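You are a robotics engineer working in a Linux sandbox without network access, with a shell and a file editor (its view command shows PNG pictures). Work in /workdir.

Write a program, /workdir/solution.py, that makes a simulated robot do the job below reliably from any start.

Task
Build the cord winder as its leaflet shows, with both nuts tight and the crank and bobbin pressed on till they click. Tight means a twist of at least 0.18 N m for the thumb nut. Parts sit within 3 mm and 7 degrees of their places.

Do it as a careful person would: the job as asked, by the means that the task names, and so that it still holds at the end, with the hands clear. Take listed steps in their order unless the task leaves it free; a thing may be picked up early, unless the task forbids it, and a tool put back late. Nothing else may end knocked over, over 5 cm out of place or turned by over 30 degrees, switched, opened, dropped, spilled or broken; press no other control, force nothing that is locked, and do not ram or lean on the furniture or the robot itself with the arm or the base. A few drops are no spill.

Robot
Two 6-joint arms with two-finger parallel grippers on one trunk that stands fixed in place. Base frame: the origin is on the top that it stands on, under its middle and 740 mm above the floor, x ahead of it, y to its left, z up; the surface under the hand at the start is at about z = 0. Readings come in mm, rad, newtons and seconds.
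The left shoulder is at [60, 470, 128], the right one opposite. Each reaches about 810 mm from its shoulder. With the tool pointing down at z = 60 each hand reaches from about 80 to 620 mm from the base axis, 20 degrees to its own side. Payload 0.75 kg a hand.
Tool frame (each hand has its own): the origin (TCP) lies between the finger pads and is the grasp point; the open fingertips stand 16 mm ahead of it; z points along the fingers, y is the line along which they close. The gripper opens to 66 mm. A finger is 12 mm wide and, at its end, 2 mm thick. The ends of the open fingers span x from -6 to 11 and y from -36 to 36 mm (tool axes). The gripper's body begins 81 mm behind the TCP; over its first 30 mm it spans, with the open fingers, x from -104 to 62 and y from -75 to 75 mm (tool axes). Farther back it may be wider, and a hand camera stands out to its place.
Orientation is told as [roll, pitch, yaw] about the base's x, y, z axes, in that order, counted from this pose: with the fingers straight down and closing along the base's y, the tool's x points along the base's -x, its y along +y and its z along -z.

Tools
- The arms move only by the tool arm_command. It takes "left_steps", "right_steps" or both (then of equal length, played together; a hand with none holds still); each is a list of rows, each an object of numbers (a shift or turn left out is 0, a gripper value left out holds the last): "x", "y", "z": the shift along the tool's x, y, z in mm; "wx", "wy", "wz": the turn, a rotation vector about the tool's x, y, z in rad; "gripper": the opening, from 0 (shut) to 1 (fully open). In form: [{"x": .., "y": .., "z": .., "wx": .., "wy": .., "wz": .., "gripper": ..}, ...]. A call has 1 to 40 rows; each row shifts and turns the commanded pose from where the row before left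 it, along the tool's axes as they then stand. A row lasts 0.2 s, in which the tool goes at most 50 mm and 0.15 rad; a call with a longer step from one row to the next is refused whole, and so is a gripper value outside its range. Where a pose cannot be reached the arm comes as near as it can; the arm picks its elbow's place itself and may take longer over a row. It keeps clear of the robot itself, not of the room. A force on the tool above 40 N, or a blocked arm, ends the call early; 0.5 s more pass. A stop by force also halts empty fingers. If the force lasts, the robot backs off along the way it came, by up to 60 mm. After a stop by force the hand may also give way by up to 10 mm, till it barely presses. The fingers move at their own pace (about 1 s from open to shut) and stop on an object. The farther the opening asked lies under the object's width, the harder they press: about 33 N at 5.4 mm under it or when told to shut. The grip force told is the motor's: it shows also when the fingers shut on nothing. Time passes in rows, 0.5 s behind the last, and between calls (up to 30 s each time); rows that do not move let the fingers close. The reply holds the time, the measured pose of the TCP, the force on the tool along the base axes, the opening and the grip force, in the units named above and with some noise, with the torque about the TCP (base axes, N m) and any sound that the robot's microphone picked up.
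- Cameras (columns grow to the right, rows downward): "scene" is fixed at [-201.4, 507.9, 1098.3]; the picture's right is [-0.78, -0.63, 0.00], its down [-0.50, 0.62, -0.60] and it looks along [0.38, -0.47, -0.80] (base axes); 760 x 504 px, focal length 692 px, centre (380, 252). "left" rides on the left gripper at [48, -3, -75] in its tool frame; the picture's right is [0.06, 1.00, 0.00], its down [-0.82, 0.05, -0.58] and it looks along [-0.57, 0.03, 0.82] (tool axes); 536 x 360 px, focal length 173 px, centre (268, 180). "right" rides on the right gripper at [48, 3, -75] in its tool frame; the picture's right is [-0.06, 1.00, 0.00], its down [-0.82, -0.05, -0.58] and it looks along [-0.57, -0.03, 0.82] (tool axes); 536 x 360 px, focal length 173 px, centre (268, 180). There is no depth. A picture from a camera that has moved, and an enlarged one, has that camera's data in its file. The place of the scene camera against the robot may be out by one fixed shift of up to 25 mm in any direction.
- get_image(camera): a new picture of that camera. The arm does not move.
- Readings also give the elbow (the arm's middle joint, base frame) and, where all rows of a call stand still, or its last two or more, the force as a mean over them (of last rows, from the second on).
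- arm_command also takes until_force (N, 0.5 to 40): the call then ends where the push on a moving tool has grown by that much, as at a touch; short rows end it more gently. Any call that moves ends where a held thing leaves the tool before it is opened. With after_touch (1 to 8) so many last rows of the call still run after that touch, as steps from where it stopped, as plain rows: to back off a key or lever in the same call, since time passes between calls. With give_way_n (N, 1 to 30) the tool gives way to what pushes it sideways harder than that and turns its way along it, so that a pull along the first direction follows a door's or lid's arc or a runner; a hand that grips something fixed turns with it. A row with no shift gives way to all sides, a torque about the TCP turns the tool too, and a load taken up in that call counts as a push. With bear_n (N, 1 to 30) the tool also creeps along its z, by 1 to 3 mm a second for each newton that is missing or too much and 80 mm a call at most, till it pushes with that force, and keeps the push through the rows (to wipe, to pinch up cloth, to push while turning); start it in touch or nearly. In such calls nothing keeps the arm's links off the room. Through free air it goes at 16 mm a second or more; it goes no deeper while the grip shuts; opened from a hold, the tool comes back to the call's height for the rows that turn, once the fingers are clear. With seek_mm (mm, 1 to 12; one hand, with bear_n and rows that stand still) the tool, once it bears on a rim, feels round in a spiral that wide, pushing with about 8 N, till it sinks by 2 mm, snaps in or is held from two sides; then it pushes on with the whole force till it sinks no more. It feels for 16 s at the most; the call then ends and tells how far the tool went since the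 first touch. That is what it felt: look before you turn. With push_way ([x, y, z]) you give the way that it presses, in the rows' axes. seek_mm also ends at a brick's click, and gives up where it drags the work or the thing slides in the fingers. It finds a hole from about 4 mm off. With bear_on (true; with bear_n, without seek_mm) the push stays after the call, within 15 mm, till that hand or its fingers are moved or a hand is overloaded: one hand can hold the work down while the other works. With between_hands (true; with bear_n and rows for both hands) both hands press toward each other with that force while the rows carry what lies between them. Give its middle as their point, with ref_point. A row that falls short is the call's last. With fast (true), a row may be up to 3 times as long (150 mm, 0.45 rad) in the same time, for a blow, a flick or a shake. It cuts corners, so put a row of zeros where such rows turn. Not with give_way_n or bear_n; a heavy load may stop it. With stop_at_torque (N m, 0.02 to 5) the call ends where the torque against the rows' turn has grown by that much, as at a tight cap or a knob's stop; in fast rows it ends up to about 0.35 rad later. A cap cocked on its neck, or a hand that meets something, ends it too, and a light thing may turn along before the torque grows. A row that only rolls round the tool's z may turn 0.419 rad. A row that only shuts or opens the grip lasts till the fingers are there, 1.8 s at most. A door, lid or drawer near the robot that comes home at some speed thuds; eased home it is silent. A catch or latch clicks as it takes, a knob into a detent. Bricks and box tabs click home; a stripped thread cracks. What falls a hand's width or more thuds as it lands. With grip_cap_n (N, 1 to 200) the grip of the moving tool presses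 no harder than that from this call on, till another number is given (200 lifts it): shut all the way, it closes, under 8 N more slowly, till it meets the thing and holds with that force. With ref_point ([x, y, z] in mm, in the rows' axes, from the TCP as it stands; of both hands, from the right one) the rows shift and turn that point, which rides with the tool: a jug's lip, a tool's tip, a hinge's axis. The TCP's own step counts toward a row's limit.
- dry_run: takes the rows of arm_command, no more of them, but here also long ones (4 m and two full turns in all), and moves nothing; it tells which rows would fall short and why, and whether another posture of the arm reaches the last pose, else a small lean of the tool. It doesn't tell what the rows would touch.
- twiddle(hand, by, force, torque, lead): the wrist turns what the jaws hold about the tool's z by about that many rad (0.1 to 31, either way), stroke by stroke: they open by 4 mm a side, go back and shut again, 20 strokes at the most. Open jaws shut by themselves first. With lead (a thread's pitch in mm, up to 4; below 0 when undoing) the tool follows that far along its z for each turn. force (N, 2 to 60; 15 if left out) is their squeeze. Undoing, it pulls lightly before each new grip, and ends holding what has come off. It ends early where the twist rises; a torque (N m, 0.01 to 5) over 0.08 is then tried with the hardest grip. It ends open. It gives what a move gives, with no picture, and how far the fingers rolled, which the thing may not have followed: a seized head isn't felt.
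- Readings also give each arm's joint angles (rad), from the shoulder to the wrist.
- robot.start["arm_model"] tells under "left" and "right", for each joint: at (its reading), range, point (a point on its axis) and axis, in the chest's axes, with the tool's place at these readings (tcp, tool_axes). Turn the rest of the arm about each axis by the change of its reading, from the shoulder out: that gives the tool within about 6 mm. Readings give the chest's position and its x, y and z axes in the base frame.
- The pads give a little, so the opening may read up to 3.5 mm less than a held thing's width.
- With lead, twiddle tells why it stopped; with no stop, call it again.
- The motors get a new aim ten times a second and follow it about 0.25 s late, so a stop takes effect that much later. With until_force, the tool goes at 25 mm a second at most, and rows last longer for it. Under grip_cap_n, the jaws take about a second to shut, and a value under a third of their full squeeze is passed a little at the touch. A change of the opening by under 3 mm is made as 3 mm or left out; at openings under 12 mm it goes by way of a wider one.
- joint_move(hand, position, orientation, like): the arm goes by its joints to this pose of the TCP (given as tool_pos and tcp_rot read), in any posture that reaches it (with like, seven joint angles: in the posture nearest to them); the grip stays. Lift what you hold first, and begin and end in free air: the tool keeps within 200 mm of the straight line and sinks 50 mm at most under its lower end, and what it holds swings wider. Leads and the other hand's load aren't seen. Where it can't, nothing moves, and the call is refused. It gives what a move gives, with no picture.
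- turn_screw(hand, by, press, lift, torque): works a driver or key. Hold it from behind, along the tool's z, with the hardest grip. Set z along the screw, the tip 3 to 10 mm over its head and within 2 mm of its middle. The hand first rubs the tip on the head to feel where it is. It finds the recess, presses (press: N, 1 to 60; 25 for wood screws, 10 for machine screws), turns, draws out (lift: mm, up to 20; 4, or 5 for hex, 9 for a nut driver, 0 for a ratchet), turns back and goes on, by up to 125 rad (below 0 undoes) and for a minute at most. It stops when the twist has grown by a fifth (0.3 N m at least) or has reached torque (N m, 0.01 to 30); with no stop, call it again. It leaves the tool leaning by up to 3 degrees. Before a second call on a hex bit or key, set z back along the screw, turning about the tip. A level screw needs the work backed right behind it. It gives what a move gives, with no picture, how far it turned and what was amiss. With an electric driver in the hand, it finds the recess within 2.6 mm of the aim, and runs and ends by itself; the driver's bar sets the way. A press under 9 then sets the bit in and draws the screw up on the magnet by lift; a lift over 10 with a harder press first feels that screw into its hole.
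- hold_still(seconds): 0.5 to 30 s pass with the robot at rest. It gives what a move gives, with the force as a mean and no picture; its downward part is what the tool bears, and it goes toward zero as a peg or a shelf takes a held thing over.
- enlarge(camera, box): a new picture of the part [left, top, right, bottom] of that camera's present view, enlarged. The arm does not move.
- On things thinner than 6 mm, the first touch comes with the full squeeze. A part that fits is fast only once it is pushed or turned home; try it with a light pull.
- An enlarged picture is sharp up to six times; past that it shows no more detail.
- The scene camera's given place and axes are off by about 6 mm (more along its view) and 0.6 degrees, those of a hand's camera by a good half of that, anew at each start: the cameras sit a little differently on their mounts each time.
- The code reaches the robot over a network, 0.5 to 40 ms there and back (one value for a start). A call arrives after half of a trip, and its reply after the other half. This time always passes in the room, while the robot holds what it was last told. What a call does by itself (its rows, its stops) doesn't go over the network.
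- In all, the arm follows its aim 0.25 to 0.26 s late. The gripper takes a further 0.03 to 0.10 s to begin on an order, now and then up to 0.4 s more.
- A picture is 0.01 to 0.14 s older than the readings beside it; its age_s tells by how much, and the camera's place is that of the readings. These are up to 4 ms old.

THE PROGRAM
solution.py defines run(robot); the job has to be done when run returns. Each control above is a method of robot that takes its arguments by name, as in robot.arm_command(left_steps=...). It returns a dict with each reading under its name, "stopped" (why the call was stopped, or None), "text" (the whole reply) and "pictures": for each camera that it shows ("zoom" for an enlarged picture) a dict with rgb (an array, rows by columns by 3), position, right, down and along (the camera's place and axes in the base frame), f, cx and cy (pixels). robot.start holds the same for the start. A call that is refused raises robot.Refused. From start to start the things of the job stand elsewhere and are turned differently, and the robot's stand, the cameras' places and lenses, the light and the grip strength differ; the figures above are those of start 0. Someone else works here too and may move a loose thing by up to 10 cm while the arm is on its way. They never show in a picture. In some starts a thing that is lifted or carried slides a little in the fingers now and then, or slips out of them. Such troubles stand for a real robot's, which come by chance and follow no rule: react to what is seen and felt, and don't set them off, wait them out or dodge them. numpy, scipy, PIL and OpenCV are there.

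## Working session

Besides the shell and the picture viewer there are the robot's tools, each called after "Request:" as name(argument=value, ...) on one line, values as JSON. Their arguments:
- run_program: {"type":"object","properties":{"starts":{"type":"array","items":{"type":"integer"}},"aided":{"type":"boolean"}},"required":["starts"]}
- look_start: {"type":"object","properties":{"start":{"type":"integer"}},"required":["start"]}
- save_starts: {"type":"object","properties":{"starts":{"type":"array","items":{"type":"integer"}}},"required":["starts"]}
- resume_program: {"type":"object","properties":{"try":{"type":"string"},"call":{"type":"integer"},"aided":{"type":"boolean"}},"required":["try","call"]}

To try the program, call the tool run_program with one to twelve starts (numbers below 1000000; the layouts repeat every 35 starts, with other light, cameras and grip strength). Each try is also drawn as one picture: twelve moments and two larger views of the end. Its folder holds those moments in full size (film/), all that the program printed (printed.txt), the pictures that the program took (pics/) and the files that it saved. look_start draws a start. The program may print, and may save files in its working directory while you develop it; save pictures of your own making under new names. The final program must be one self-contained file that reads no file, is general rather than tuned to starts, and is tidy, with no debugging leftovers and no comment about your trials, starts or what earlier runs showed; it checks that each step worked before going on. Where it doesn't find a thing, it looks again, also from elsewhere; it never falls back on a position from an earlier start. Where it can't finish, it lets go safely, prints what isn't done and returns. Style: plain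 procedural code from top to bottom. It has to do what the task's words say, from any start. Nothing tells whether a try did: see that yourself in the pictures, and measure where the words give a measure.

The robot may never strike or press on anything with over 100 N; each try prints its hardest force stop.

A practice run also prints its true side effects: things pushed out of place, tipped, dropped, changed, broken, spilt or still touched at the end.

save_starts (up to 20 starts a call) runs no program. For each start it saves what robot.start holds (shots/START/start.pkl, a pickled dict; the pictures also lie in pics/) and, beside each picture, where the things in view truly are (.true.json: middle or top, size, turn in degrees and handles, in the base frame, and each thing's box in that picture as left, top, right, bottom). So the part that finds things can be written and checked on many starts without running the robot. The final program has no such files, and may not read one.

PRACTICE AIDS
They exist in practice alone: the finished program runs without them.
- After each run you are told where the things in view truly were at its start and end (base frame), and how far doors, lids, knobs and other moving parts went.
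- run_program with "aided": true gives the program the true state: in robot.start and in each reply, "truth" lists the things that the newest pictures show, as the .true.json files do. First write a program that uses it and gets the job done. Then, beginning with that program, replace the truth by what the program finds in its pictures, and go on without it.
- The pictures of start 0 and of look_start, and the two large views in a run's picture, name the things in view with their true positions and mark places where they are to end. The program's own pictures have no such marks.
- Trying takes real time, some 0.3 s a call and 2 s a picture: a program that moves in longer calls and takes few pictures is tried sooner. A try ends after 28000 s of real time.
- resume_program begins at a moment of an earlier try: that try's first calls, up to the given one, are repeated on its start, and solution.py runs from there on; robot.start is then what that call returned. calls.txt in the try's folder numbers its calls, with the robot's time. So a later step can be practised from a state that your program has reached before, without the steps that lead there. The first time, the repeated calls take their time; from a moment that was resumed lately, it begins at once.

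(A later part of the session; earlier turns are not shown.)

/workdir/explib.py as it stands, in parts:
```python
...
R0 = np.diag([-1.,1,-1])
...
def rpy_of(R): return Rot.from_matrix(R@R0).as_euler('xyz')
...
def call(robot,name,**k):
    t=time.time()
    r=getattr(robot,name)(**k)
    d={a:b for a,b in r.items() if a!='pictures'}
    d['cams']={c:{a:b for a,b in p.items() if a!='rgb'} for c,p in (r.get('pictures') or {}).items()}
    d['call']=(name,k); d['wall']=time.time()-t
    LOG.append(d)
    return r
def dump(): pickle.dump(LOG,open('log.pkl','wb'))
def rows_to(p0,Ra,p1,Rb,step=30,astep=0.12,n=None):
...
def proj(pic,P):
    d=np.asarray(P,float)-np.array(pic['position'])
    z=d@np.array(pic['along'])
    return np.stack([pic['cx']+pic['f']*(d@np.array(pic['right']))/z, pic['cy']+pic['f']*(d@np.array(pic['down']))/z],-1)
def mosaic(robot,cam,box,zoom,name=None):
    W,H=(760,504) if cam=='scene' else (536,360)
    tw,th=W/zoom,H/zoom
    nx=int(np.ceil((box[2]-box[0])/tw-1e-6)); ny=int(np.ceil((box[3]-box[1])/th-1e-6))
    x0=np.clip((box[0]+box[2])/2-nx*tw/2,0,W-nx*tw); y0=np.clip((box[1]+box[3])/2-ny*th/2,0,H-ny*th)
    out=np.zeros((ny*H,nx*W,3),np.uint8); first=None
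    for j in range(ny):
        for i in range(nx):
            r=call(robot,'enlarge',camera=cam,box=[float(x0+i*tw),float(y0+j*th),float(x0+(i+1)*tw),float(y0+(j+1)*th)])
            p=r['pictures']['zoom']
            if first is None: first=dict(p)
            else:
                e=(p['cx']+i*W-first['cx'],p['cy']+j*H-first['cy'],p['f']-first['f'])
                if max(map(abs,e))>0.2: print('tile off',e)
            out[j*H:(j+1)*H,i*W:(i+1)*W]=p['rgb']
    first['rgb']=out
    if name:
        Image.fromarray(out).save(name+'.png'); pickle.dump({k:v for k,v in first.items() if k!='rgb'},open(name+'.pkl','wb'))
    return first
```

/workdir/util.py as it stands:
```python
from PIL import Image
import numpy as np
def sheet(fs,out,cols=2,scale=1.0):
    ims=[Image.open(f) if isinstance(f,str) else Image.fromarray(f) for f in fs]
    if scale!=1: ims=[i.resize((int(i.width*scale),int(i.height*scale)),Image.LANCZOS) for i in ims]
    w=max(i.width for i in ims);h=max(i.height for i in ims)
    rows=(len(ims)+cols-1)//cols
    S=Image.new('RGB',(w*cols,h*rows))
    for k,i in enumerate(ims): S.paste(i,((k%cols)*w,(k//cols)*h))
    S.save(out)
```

View /workdir/pics/a.png

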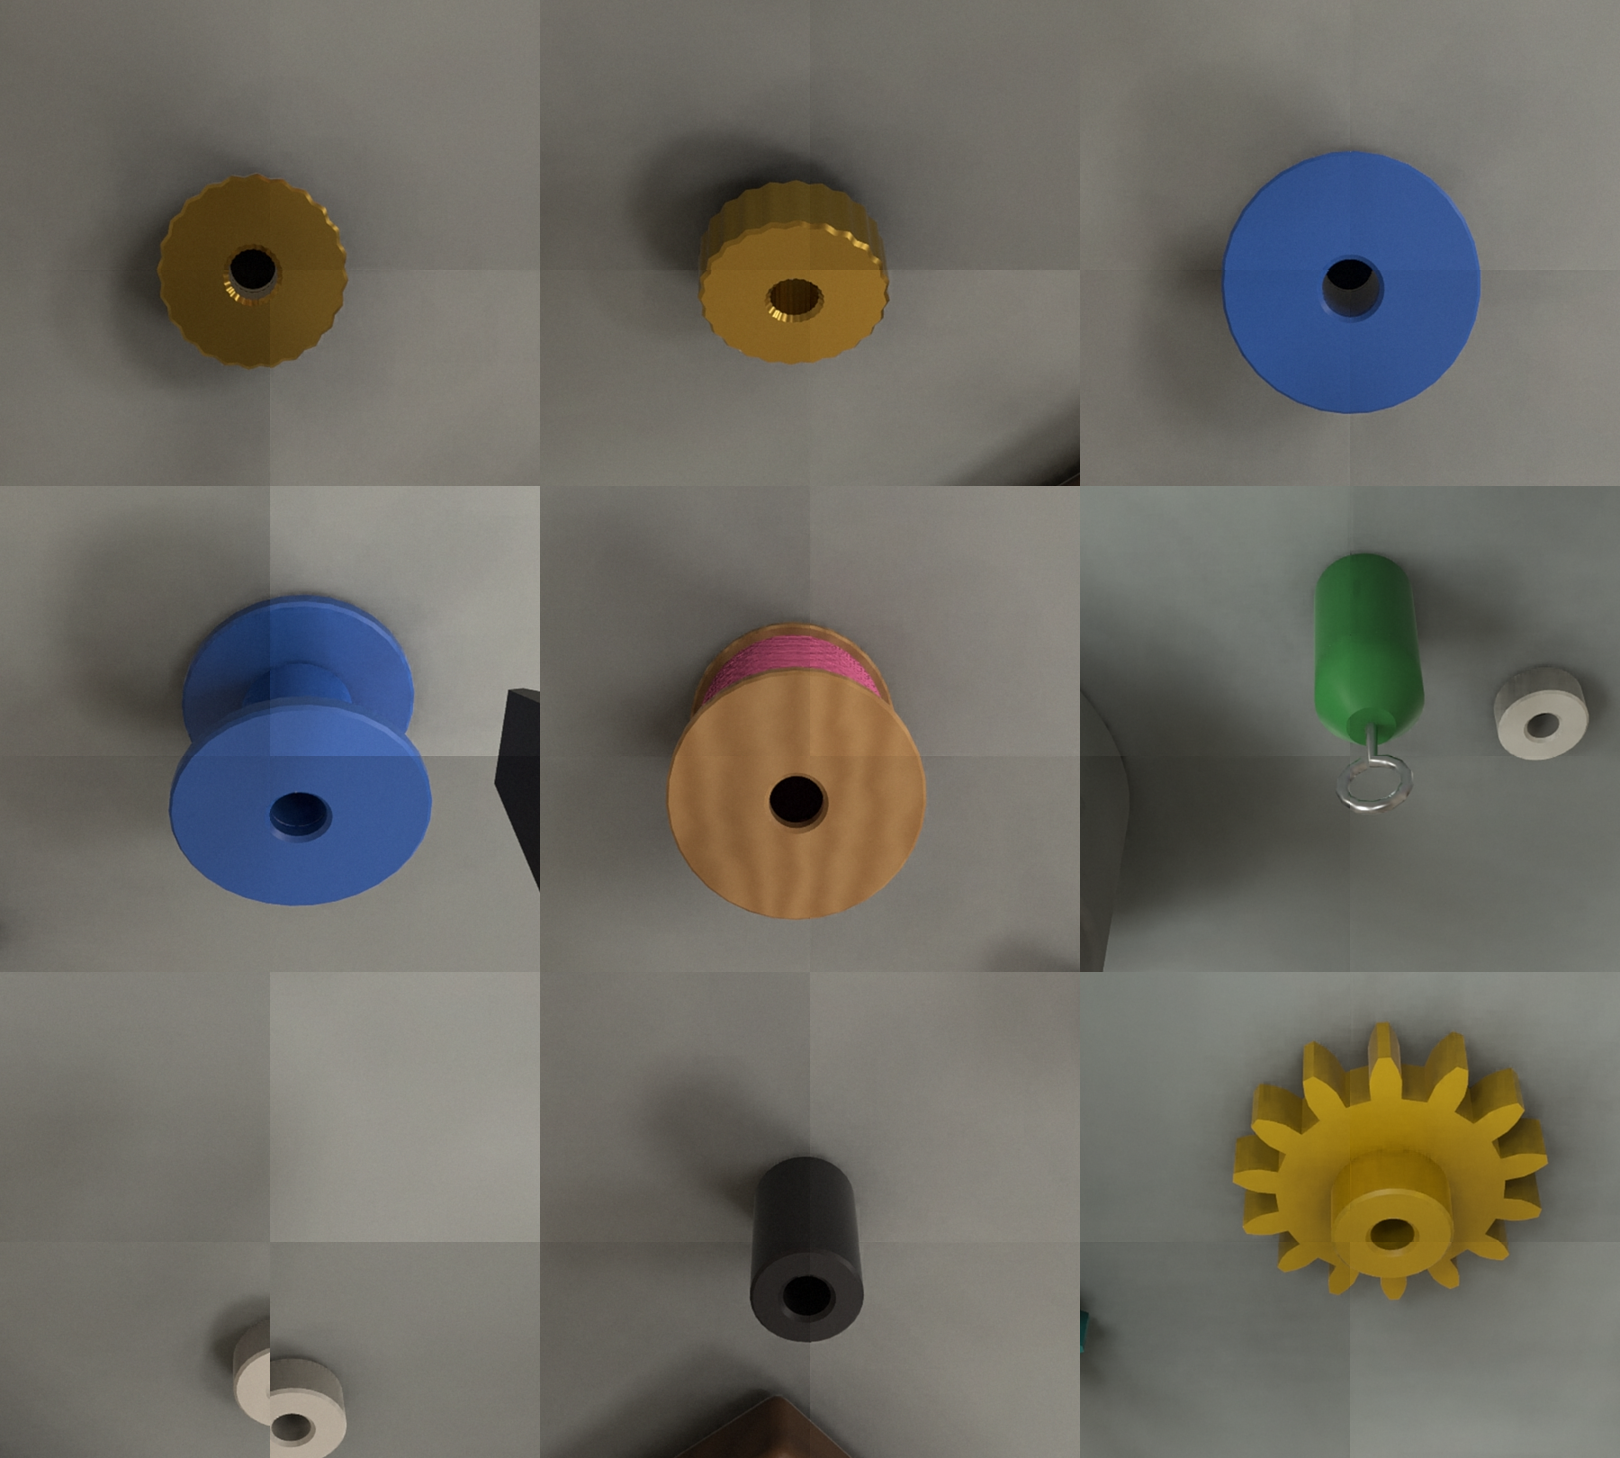

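View /workdir/pics/b.png

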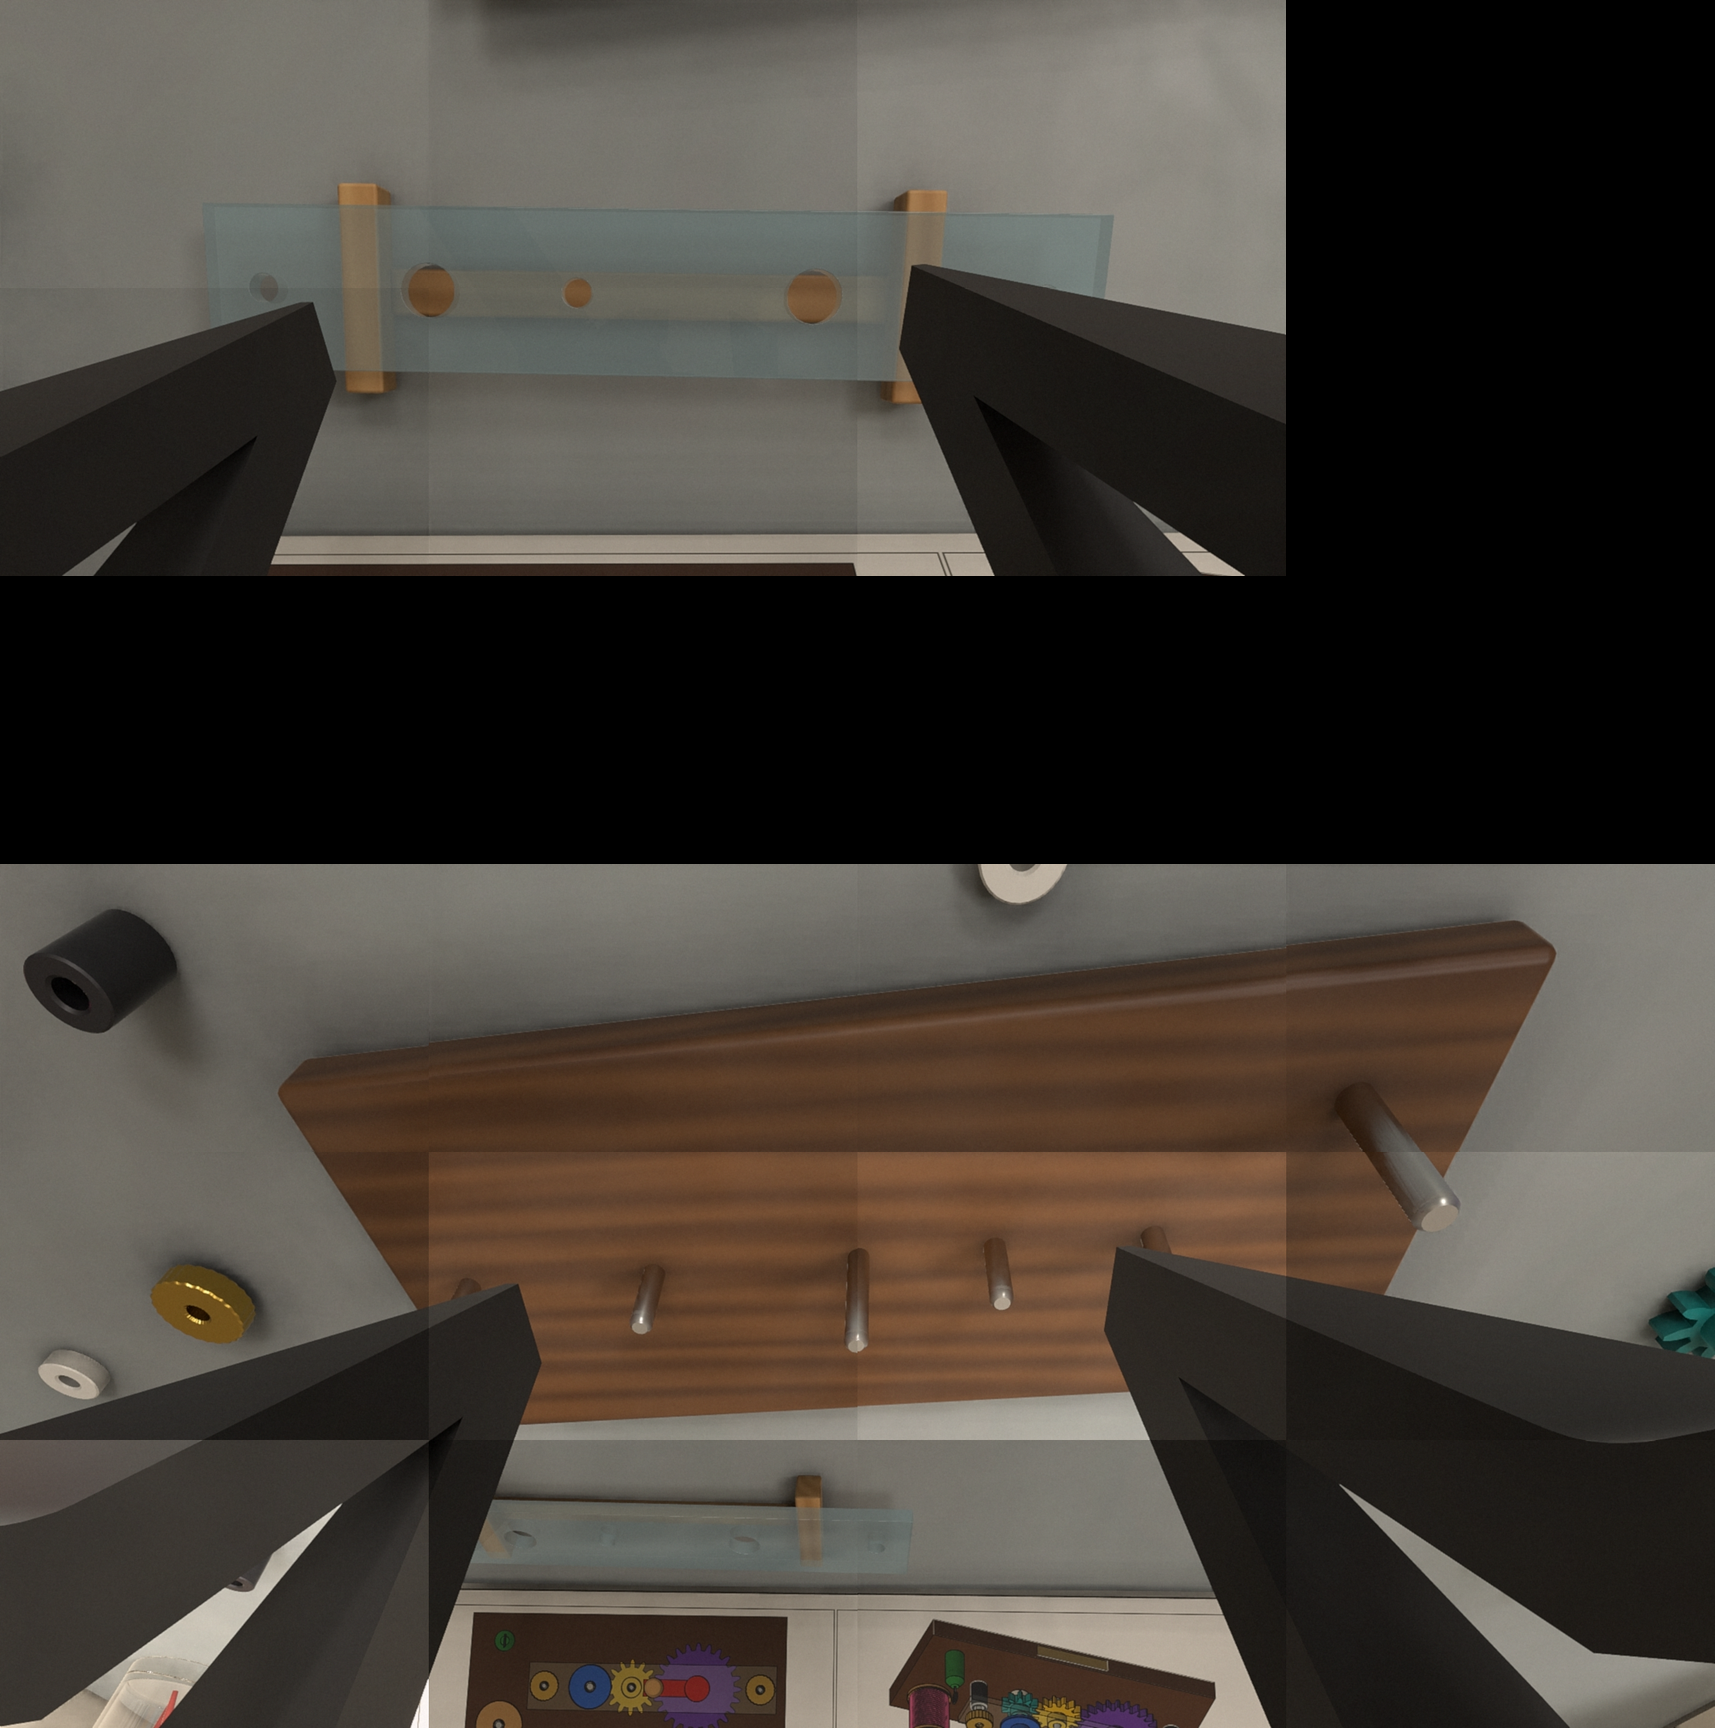

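```bash
cd /workdir; python3 -c "
from util import *
p='runs/004_start0/'
im=Image.open(p+'leaf0.png').rotate(180); print(im.size); im.save('pics/c.png')"
```

```text
(2144, 1440)
```

View /workdir/pics/c.png

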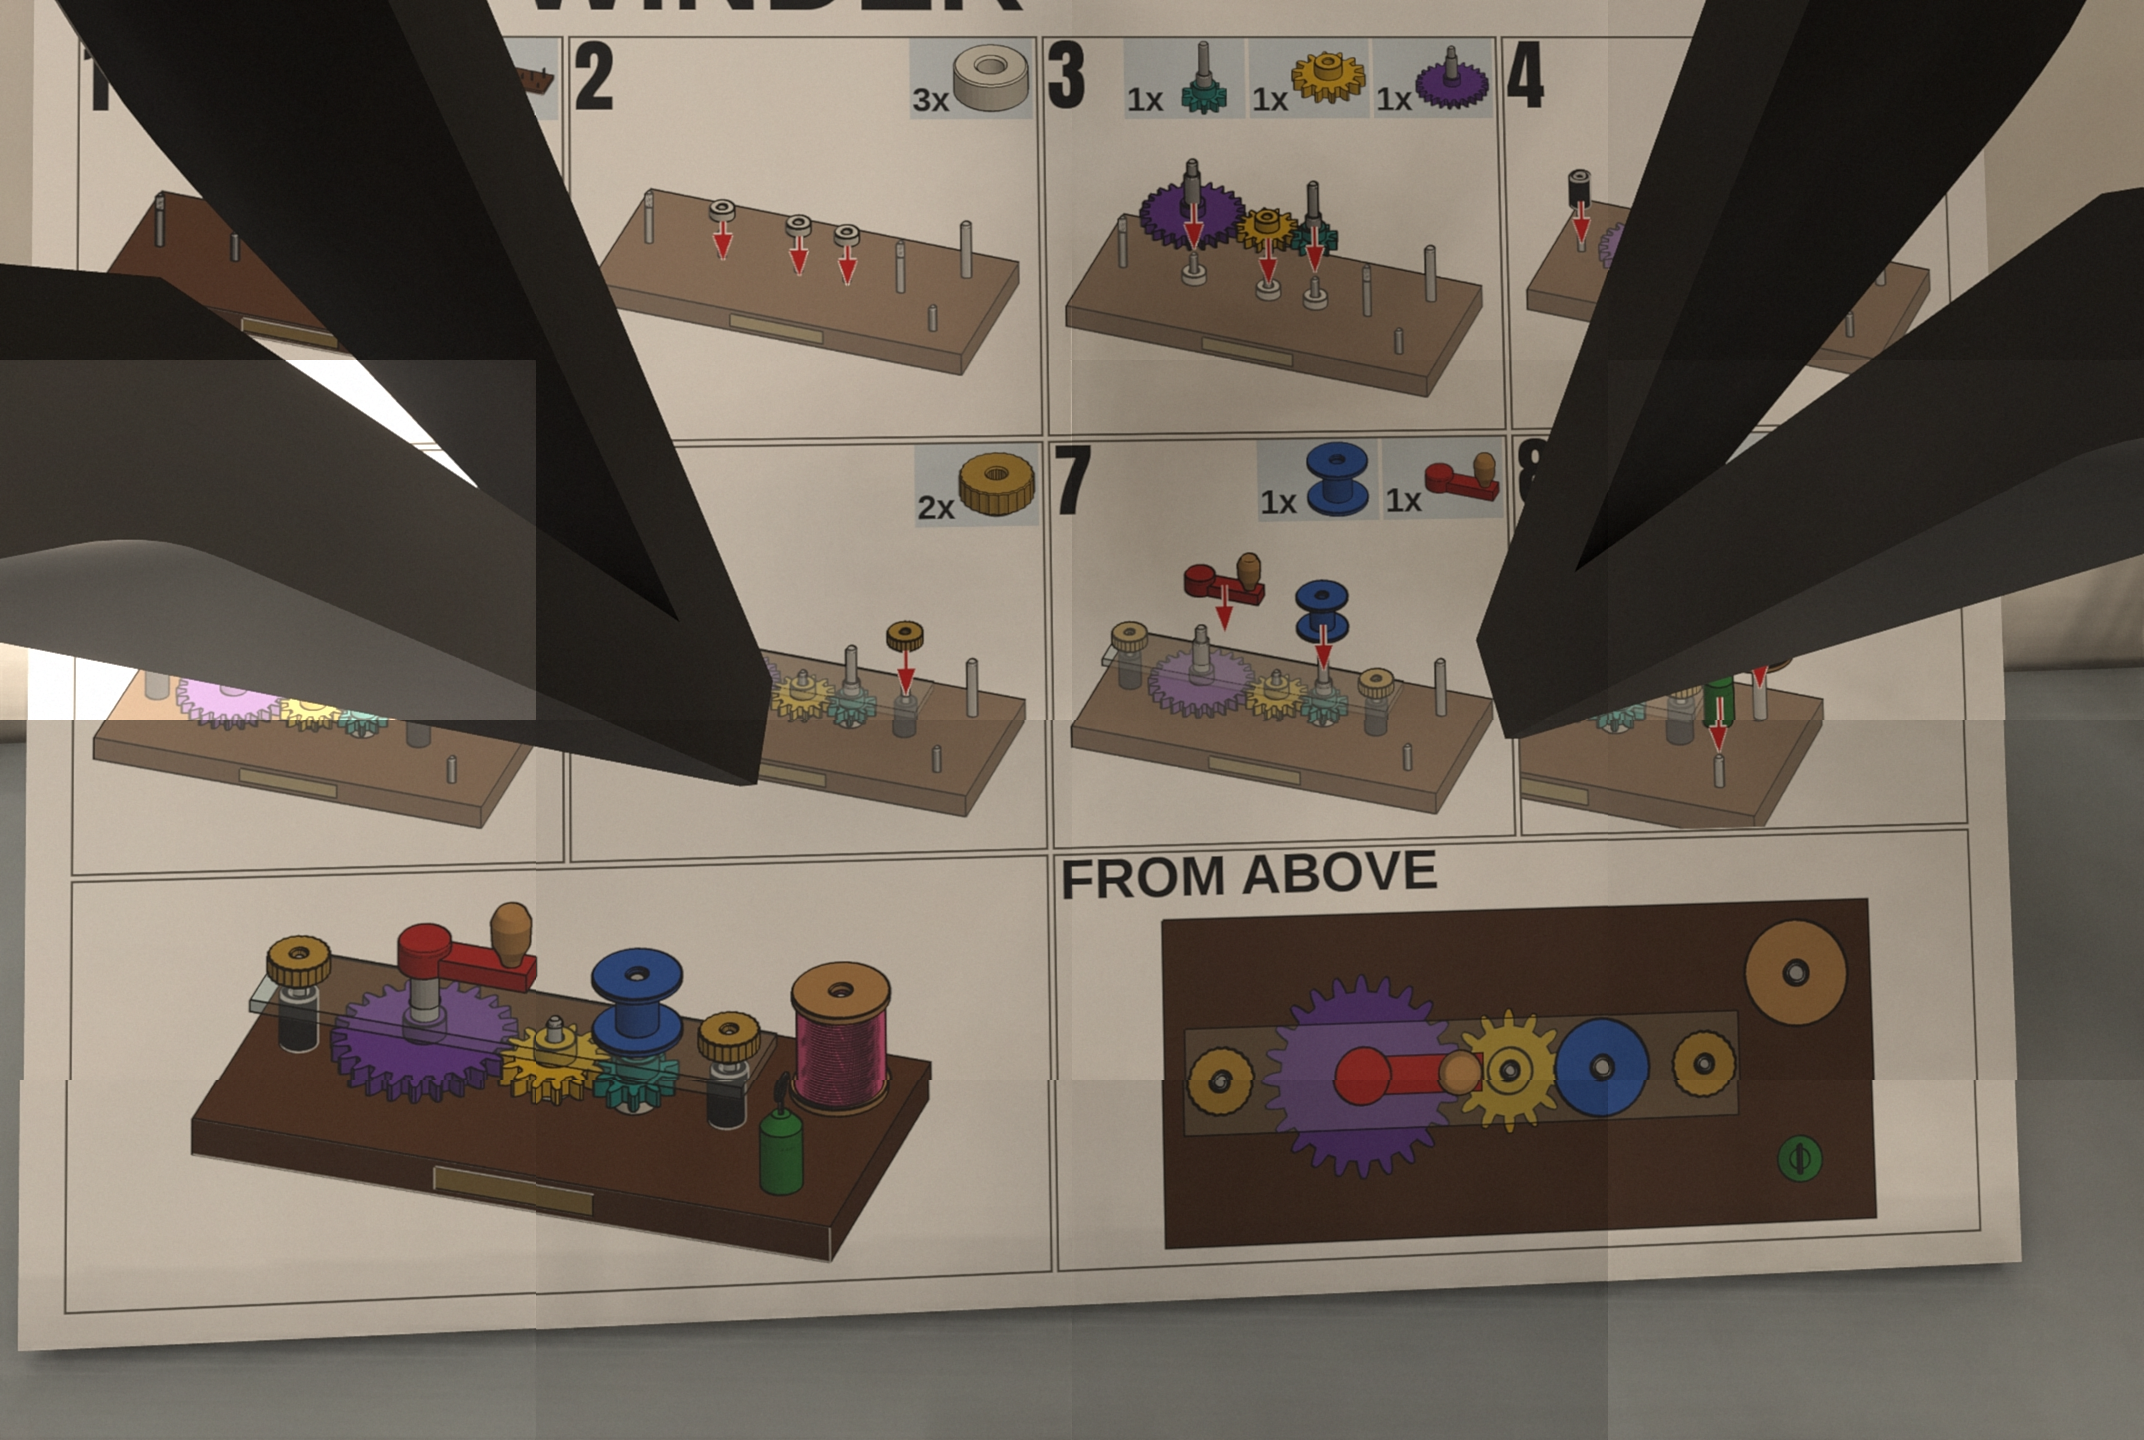

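```bash
cd /workdir
python3 -c "
import numpy as np,cv2
H=cv2.getPerspectiveTransform(np.float32([[1161.5,920],[1868,898],[1877,1217],[1165,1249]]),np.float32([[-140,62],[140,62],[140,-62],[-140,-62]]))
P=dict(nutL=(1220,1081),hub=(1363,1076),knob=(1460,1073),med=(1510,1070),bob=(1602,1067),nutR=(1704,1063),spool=(1796,972),guide=(1800,1158),c1=(1184,1029),c2=(1737,1011),c3=(1738,1114),c4=(1185,1136))
for k,v in P.items(): print(k,cv2.perspectiveTransform(np.float32([[v]]),H).ravel().round(1))
# cover holes in cover0 (0.8 scale)
H=cv2.getPerspectiveTransform(np.float32([[203,203],[1114,215],[1103,385],[208,369]]),np.float32([[-109,20],[109,20],[109,-20],[-109,-20]]))
for v in [(263,287),(430,290),(577,293),(813,296)]: print(cv2.perspectiveTransform(np.float32([[v]]),H).ravel().round(1))
"
cat > exp.py <<'EOF'
def run(robot):
    T={}
    for t in robot.start['truth']: T.setdefault(t['name'],[]).append(t)
    def view(h,P,yaw,pitch,dist,name,half=(44,30),zoom=6):
        R=Rot.from_euler('z',yaw).as_matrix()@Rot.from_euler('y',pitch).as_matrix()@R0
        cam=np.array([48,0,-75.]); al=np.array([-0.57+0.35,0,0.82+0.15]); al/=np.linalg.norm(al)
        p=np.array(P,float)-R@(cam+al*dist)
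        try:
            r=call(robot,'joint_move',hand=h,position=[float(x) for x in p],orientation=[float(x) for x in rpy_of(R)])
        except robot.Refused as e:
            print(name,'refused',e); return
        r=call(robot,'hold_still',seconds=1.5)
        r=call(robot,'get_image',camera=h)
        pic=r['pictures'][h]
        u=proj(pic,P)
        print(name,np.round(p),r['stopped'])
        mosaic(robot,h,[u[0]-half[0],u[1]-half[1],u[0]+half[0],u[1]+half[1]],zoom,name)
    call(robot,'joint_move',hand='left',position=[300,400,240],orientation=[0,0,0])
    b=np.array(T['winder base'][0]['centre'])
    k=0
    for yaw,pitch,d in ((0,0.2,230),(0,-0.5,230),(0.6,-0.5,250),(1.5,-0.6,270),(1.5,0.2,300),(2.6,-0.3,250),(-0.6,-0.4,250),(0,-0.85,220)):
        view('right',b,yaw,pitch,d,'base%d'%k,(178,90)); k+=1
    dump()
EOF
sed -i 's/>0.2: print/>2: print/' explib.py
cat explib.py exp.py > solution.py
```

```text
nutL [-118.2    0.3]
hub [-62.8   0.1]
knob [-24.9  -0.2]
med [-5.2  0.2]
bob [31.2  0.1]
nutR [71.9  0.1]
spool [109.9  34. ]
guide [109.6 -38. ]
c1 [-131.8   20.4]
c2 [85.7 19.7]
c3 [ 85.1 -20.1]
c4 [-131.9  -20. ]
[-94.8   0.1]
[-53.8   0.1]
[-18.   -0.1]
[38.9  0. ]
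```

Request:
run_program(starts=[4], aided=true)

```text
start 4: the program ran to its end; ended at 42 s after 107 calls; force stops 0; side effects: none; picture: runs/005_start4/film.png
truly, at the start (base frame, mm): winder base middle [283.0, -52.0, 33.0], turned -93.0 degrees; white bush middle [257.0, -227.0, 4.0], turned -64.0 degrees; white bush middle [303.0, -284.0, 4.0], turned 52.0 degrees; white bush middle [174.0, -231.0, 4.0], turned 2.0 degrees; large gear middle [136.0, 140.0, 27.0], turned 147.0 degrees; medium gear middle [159.0, 15.0, 9.0], turned -102.0 degrees; small gear middle [303.0, 171.0, 28.0], turned 155.0 degrees; black pillar middle [236.0, -357.0, 13.0], turned -103.0 degrees; black pillar middle [210.0, -257.0, 13.0], turned -42.0 degrees; gear cover middle [445.0, -98.0, 15.0], turned -86.0 degrees; cord spool middle [469.0, -328.0, 25.0], turned -1.0 degrees; cord guide middle [444.0, 59.0, 28.0], turned -93.0 degrees; thumb nut middle [172.0, -190.0, 7.0], turned -114.0 degrees; thumb nut middle [403.0, -268.0, 7.0], turned -4.0 degrees; crank middle [375.0, 184.0, 10.0], turned 82.0 degrees; empty bobbin middle [66.0, -306.0, 15.0], turned -34.0 degrees
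truly, at the end (base frame, mm): winder base middle [283.0, -52.0, 33.0], turned -93.0 degrees; white bush middle [257.0, -227.0, 4.0], turned -64.0 degrees; white bush middle [303.0, -284.0, 4.0], turned 52.0 degrees; large gear middle [136.0, 140.0, 27.0], turned 147.0 degrees; medium gear middle [159.0, 15.0, 9.0], turned -102.0 degrees; small gear middle [303.0, 171.0, 28.0], turned 155.0 degrees; black pillar middle [236.0, -357.0, 13.0], turned -103.0 degrees; black pillar middle [210.0, -257.0, 13.0], turned -42.0 degrees; gear cover middle [445.0, -98.0, 15.0], turned -86.0 degrees; cord spool middle [469.0, -328.0, 25.0], turned -1.0 degrees; cord guide middle [444.0, 59.0, 28.0], turned -93.0 degrees; thumb nut middle [172.0, -190.0, 7.0], turned -114.0 degrees; thumb nut middle [403.0, -268.0, 7.0], turned -4.0 degrees; crank middle [375.0, 184.0, 10.0], turned 82.0 degrees; pink peg bar middle [286.0, 374.0, 13.0], turned -92.0 degrees; yellow peg bar middle [336.0, 378.0, 13.0], turned 91.0 degrees
base0 [310. -52. 180.] None
base1 [209. -52. 163.] None
base2 [ 211. -101.  178.] None
base3 [ 275. -168.  182.] None
base4 refused it found no way there; nothing moved
base5 [332. -81. 192.] None
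base6 [223. -11. 186.] None
base7 [178. -52. 125.] None
```

```bash
cd /workdir; python3 -c "
from util import *
p='runs/005_start4/'
sheet([p+'base%d.png'%i for i in (0,7)],'pics/a.png',1,0.6)"
```

```text
(no output)
```

View /workdir/pics/a.png

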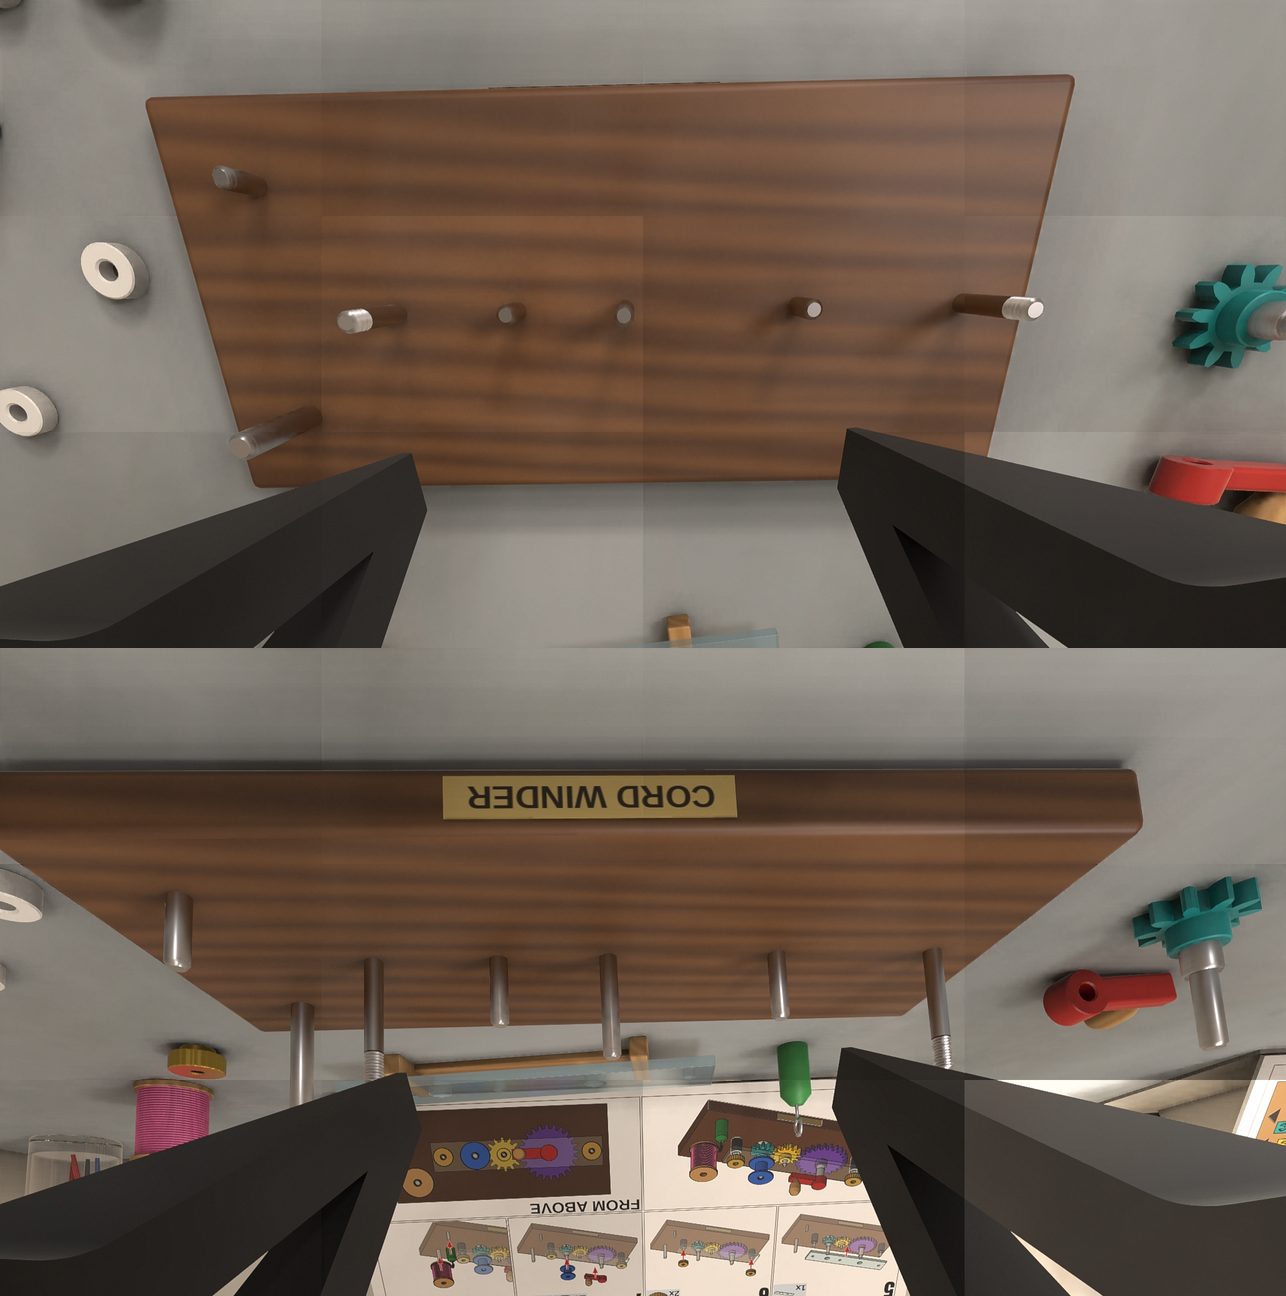

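```bash
cd /workdir; cat >> explib.py <<'EOF'
TILES=[]
def tiles(robot,cam,box,zoom,tag):
    W,H=(760,504) if cam=='scene' else (536,360)
    tw,th=W/zoom,H/zoom
    box=[max(box[0],0),max(box[1],0),min(box[2],W),min(box[3],H)]
    nx=int(np.ceil((box[2]-box[0])/tw-1e-6)); ny=int(np.ceil((box[3]-box[1])/th-1e-6))
    x0=np.clip((box[0]+box[2])/2-nx*tw/2,0,W-nx*tw); y0=np.clip((box[1]+box[3])/2-ny*th/2,0,H-ny*th)
    out=[]
    for j in range(ny):
        for i in range(nx):
            r=call(robot,'enlarge',camera=cam,box=[float(x0+i*tw),float(y0+j*th),float(x0+(i+1)*tw),float(y0+(j+1)*th)])
            out.append(dict(r['pictures']['zoom']))
    return out
EOF
cat > exp.py <<'EOF'
def run(robot):
    T={}
    for t in robot.start['truth']: T.setdefault(t['name'],[]).append(t)
    rng=np.random.default_rng(1)
    b=np.array(T['winder base'][0]['centre'])
    D=[]
    def shot(h,tag):
        r=call(robot,'hold_still',seconds=0.5)
        g=call(robot,'get_image',camera=h)
        v=[dict(g['pictures'][h])]+tiles(robot,h,[90,0,446,240],3,tag)
        r2=call(robot,'hold_still',seconds=0.5)
        D.append(dict(tag=tag,hand=h,reading={k:x for k,x in r.items() if k!='pictures'},after={k:x for k,x in r2.items() if k!='pictures'},views=v))
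    def view(h,P,yaw,pitch,roll,dist,tag):
        R=Rot.from_euler('z',yaw).as_matrix()@Rot.from_euler('yx',[pitch,roll]).as_matrix()@R0
        cam=np.array([48,0,-75.]); al=np.array([-0.57+0.35,0,0.82+0.15]); al/=np.linalg.norm(al)
        p=np.array(P,float)-R@(cam+al*dist)
        if p[2]<125 or p[0]>400: return
        try:
            r=call(robot,'joint_move',hand=h,position=[float(x) for x in p],orientation=[float(x) for x in rpy_of(R)])
        except robot.Refused as e:
            return
        shot(h,tag); return p,R
    call(robot,'joint_move',hand='left',position=[300,400,240],orientation=[0,0,0])
    for h in ('right','left'):
        s=1 if h=='right' else -1
        n=0
        while n<(22 if h=='right' else 12):
            if view(h,b+[rng.uniform(-50,50),rng.uniform(-80,80)+(60 if h=='left' else 0),0],s*rng.uniform(-0.8,2.4),rng.uniform(-0.5,0.3),rng.uniform(-0.25,0.25),rng.uniform(190,300),'rand'): n+=1
        if h=='right':
            cp,cR=view(h,b,0.3,0,0,190,'step')
            for d in ([6,0,0],[6,0,0],[-6,0,0],[-6,0,0],[0,6,0],[0,6,0],[0,-6,0],[0,-6,0],[0,0,12],[0,0,12],[0,0,-12],[0,0,-12]):
                call(robot,'arm_command',right_steps=rows_to(cp,cR,cp+d,cR)); cp=cp+d
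                shot(h,'step')
            for w in ([0.05,0,0],[-0.05,0,0],[0,0.05,0],[0,-0.05,0],[0,0,0.05],[0,0,-0.05]):
                R=cR@Rot.from_rotvec(w).as_matrix()
                call(robot,'arm_command',right_steps=rows_to(cp,cR,cp,R)); cR=R
                shot(h,'step')
            call(robot,'joint_move',hand='right',position=[300,-400,240],orientation=[0,0,0])
    pickle.dump(D,open('cal.pkl','wb'))
    call(robot,'joint_move',hand='left',position=[300,400,240],orientation=[0,0,0])
    F=[]
    for h in ('right','left'):
        s=1 if h=='right' else -1
        call(robot,'joint_move',hand=h,position=[200,-s*150,170],orientation=[0,0.7,0])
        for g in (1,0.75,0.5,0.25,0):
            r=call(robot,'arm_command',**{h+'_steps':[dict(gripper=g),{},{},{}]})
            F.append(dict(hand=h,reading={k:x for k,x in r.items() if k!='pictures'},views=[call(robot,'get_image',camera=h)['pictures'][h]]+tiles(robot,h,[179,110,357,170],6,'')))
        r=call(robot,'arm_command',**{h+'_steps':[dict(gripper=1)]})
        call(robot,'joint_move',hand=h,position=[300,-s*400,240],orientation=[0,0,0])
    for yaw in (0,1.57):
        call(robot,'joint_move',hand='right',position=[250,-100,200],orientation=[0,0,yaw])
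        R=Rot.from_euler('z',-1.57).as_matrix()@Rot.from_euler('y',-1.0).as_matrix()@R0
        call(robot,'joint_move',hand='left',position=[250,60,230],orientation=[float(x) for x in rpy_of(R)])
        for g in (1,0.2):
            r=call(robot,'arm_command',right_steps=[dict(gripper=g),{},{},{}])
            F.append(dict(hand='x',reading={k:x for k,x in r.items() if k!='pictures'},views=[call(robot,'get_image',camera='left')['pictures']['left']]+tiles(robot,'left',[179,130,357,250],3,'')))
    pickle.dump(F,open('fing.pkl','wb'))
    dump()
EOF
cat explib.py exp.py > solution.py
```

```text
(no output)
```

Request:
run_program(starts=[4,9], aided=true)

```text
start 4: the program ran to its end; ended at 242 s after 493 calls; force stops 0; side effects: none; picture: runs/006_start4/film.png
truly, at the start (base frame, mm): winder base middle [283.0, -52.0, 33.0], turned -93.0 degrees; white bush middle [257.0, -227.0, 4.0], turned -64.0 degrees; white bush middle [303.0, -284.0, 4.0], turned 52.0 degrees; white bush middle [174.0, -231.0, 4.0], turned 2.0 degrees; large gear middle [136.0, 140.0, 27.0], turned 147.0 degrees; medium gear middle [159.0, 15.0, 9.0], turned -102.0 degrees; small gear middle [303.0, 171.0, 28.0], turned 155.0 degrees; black pillar middle [236.0, -357.0, 13.0], turned -103.0 degrees; black pillar middle [210.0, -257.0, 13.0], turned -42.0 degrees; gear cover middle [445.0, -98.0, 15.0], turned -86.0 degrees; cord spool middle [469.0, -328.0, 25.0], turned -1.0 degrees; cord guide middle [444.0, 59.0, 28.0], turned -93.0 degrees; thumb nut middle [172.0, -190.0, 7.0], turned -114.0 degrees; thumb nut middle [403.0, -268.0, 7.0], turned -4.0 degrees; crank middle [375.0, 184.0, 10.0], turned 82.0 degrees; empty bobbin middle [66.0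, -306.0, 15.0], turned -34.0 degrees
truly, at the end (base frame, mm): winder base middle [283.0, -52.0, 33.0], turned -93.0 degrees; white bush middle [257.0, -227.0, 4.0], turned -64.0 degrees; white bush middle [303.0, -284.0, 4.0], turned 52.0 degrees; white bush middle [174.0, -231.0, 4.0], turned 2.0 degrees; large gear middle [136.0, 140.0, 27.0], turned 147.0 degrees; medium gear middle [159.0, 15.0, 9.0], turned -102.0 degrees; small gear middle [303.0, 171.0, 28.0], turned 155.0 degrees; black pillar middle [236.0, -357.0, 13.0], turned -103.0 degrees; black pillar middle [210.0, -257.0, 13.0], turned -42.0 degrees; gear cover middle [445.0, -98.0, 15.0], turned -86.0 degrees; cord spool middle [469.0, -328.0, 25.0], turned -1.0 degrees; thumb nut middle [172.0, -190.0, 7.0], turned -114.0 degrees; thumb nut middle [403.0, -268.0, 7.0], turned -4.0 degrees; crank middle [375.0, 184.0, 10.0], turned 82.0 degrees; empty bobbin middle [66.0, -306.0, 15.0], turned -34.0 degrees; cover rest middle [445.0, -101.0, 6.0], turned -86.0 degrees

start 9: the program ran to its end; ended at 231 s after 511 calls; force stops 0; side effects: none; picture: runs/006_start9/film.png
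truly, at the start (base frame, mm): winder base middle [288.0, -139.0, 33.0], turned -85.0 degrees; white bush middle [121.0, -183.0, 4.0], turned -44.0 degrees; white bush middle [484.0, -395.0, 4.0], turned 2.0 degrees; white bush middle [140.0, -126.0, 4.0], turned -99.0 degrees; large gear middle [420.0, 200.0, 27.0], turned 91.0 degrees; medium gear middle [141.0, 31.0, 9.0], turned 121.0 degrees; small gear middle [449.0, 36.0, 28.0], turned 91.0 degrees; black pillar middle [423.0, -248.0, 13.0], turned 9.0 degrees; black pillar middle [227.0, -355.0, 13.0], turned -107.0 degrees; gear cover middle [429.0, -109.0, 15.0], turned -82.0 degrees; cord spool middle [288.0, -366.0, 25.0], turned -130.0 degrees; cord guide middle [411.0, 124.0, 28.0], turned 75.0 degrees; thumb nut middle [150.0, -239.0, 7.0], turned -154.0 degrees; thumb nut middle [368.0, -352.0, 7.0], turned 106.0 degrees; crank middle [335.0, 67.0, 10.0], turned -173.0 degrees; empty bobbin middle [145.0, -340.0, 15.0], turned -95.0 degrees
truly, at the end (base frame, mm): winder base middle [288.0, -139.0, 33.0], turned -85.0 degrees; white bush middle [121.0, -183.0, 4.0], turned -44.0 degrees; white bush middle [140.0, -126.0, 4.0], turned -99.0 degrees; large gear middle [420.0, 200.0, 27.0], turned 91.0 degrees; medium gear middle [141.0, 31.0, 9.0], turned 121.0 degrees; small gear middle [449.0, 36.0, 28.0], turned 91.0 degrees; black pillar middle [423.0, -248.0, 13.0], turned 9.0 degrees; black pillar middle [227.0, -355.0, 13.0], turned -107.0 degrees; gear cover middle [429.0, -109.0, 15.0], turned -82.0 degrees; cord spool middle [288.0, -366.0, 25.0], turned -130.0 degrees; cord guide middle [411.0, 124.0, 28.0], turned 75.0 degrees; thumb nut middle [150.0, -239.0, 7.0], turned -154.0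 degrees; thumb nut middle [368.0, -352.0, 7.0], turned 106.0 degrees; crank middle [335.0, 67.0, 10.0], turned -173.0 degrees; empty bobbin middle [145.0, -340.0, 15.0], turned -95.0 degrees; cover rest middle [430.0, -112.0, 6.0], turned -82.0 degrees
```

```bash
cd /workdir; ls runs; df -h . | tail -1; du -sh runs/*
```

```text
001_start0
003_start0
004_start0
005_start4
006_start4
006_start9
/dev/vda        252G  2.1G   80G   3% /
11M	runs/001_start0
6.4M	runs/003_start0
85M	runs/004_start0
38M	runs/005_start4
243M	runs/006_start4
242M	runs/006_start9
```

```bash
cd /workdir; python3 -c "
import pickle,numpy as np
from util import *
L=pickle.load(open('runs/006_start4/log.pkl','rb'))
import collections
w=collections.defaultdict(list)
for d in L: w[d['call'][0]].append(d['wall'])
print({k:(len(v),round(np.mean(v),2)) for k,v in w.items()}, sum(d['wall'] for d in L))
F=pickle.load(open('runs/006_start4/fing.pkl','rb'))
print([(f['hand'],f['reading']['right_opening'],f['reading']['left_opening'],len(f['views'])) for f in F])
sheet([F[i]['views'][0]['rgb'] for i in (0,2,4,10,11,12)],'pics/a.png',3,1)
"; stat -c '%y %n' runs/006*/printed.txt
```

```text
{'joint_move': (46, np.float64(1.36)), 'hold_still': (106, np.float64(0.74)), 'get_image': (67, np.float64(0.47)), 'enlarge': (236, np.float64(0.34)), 'arm_command': (34, np.float64(0.89))} 281.62256264686584
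[('right', 66.0, 66.0, 3), ('right', 50.0, 66.0, 3), ('right', 32.8, 66.0, 3), ('right', 16.8, 66.0, 3), ('right', 0.0, 66.0, 3), ('left', 66.0, 66.0, 3), ('left', 66.0, 50.0, 3), ('left', 66.0, 32.8, 3), ('left', 66.0, 16.8, 3), ('left', 66.0, 0.0, 3), ('x', 66.0, 66.0, 2), ('x', 13.6, 66.0, 2), ('x', 66.0, 66.0, 2), ('x', 12.8, 66.0, 2)]
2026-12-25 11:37:25.342194356 +0000 runs/006_start4/printed.txt
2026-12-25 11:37:24.887004003 +0000 runs/006_start9/printed.txt
```

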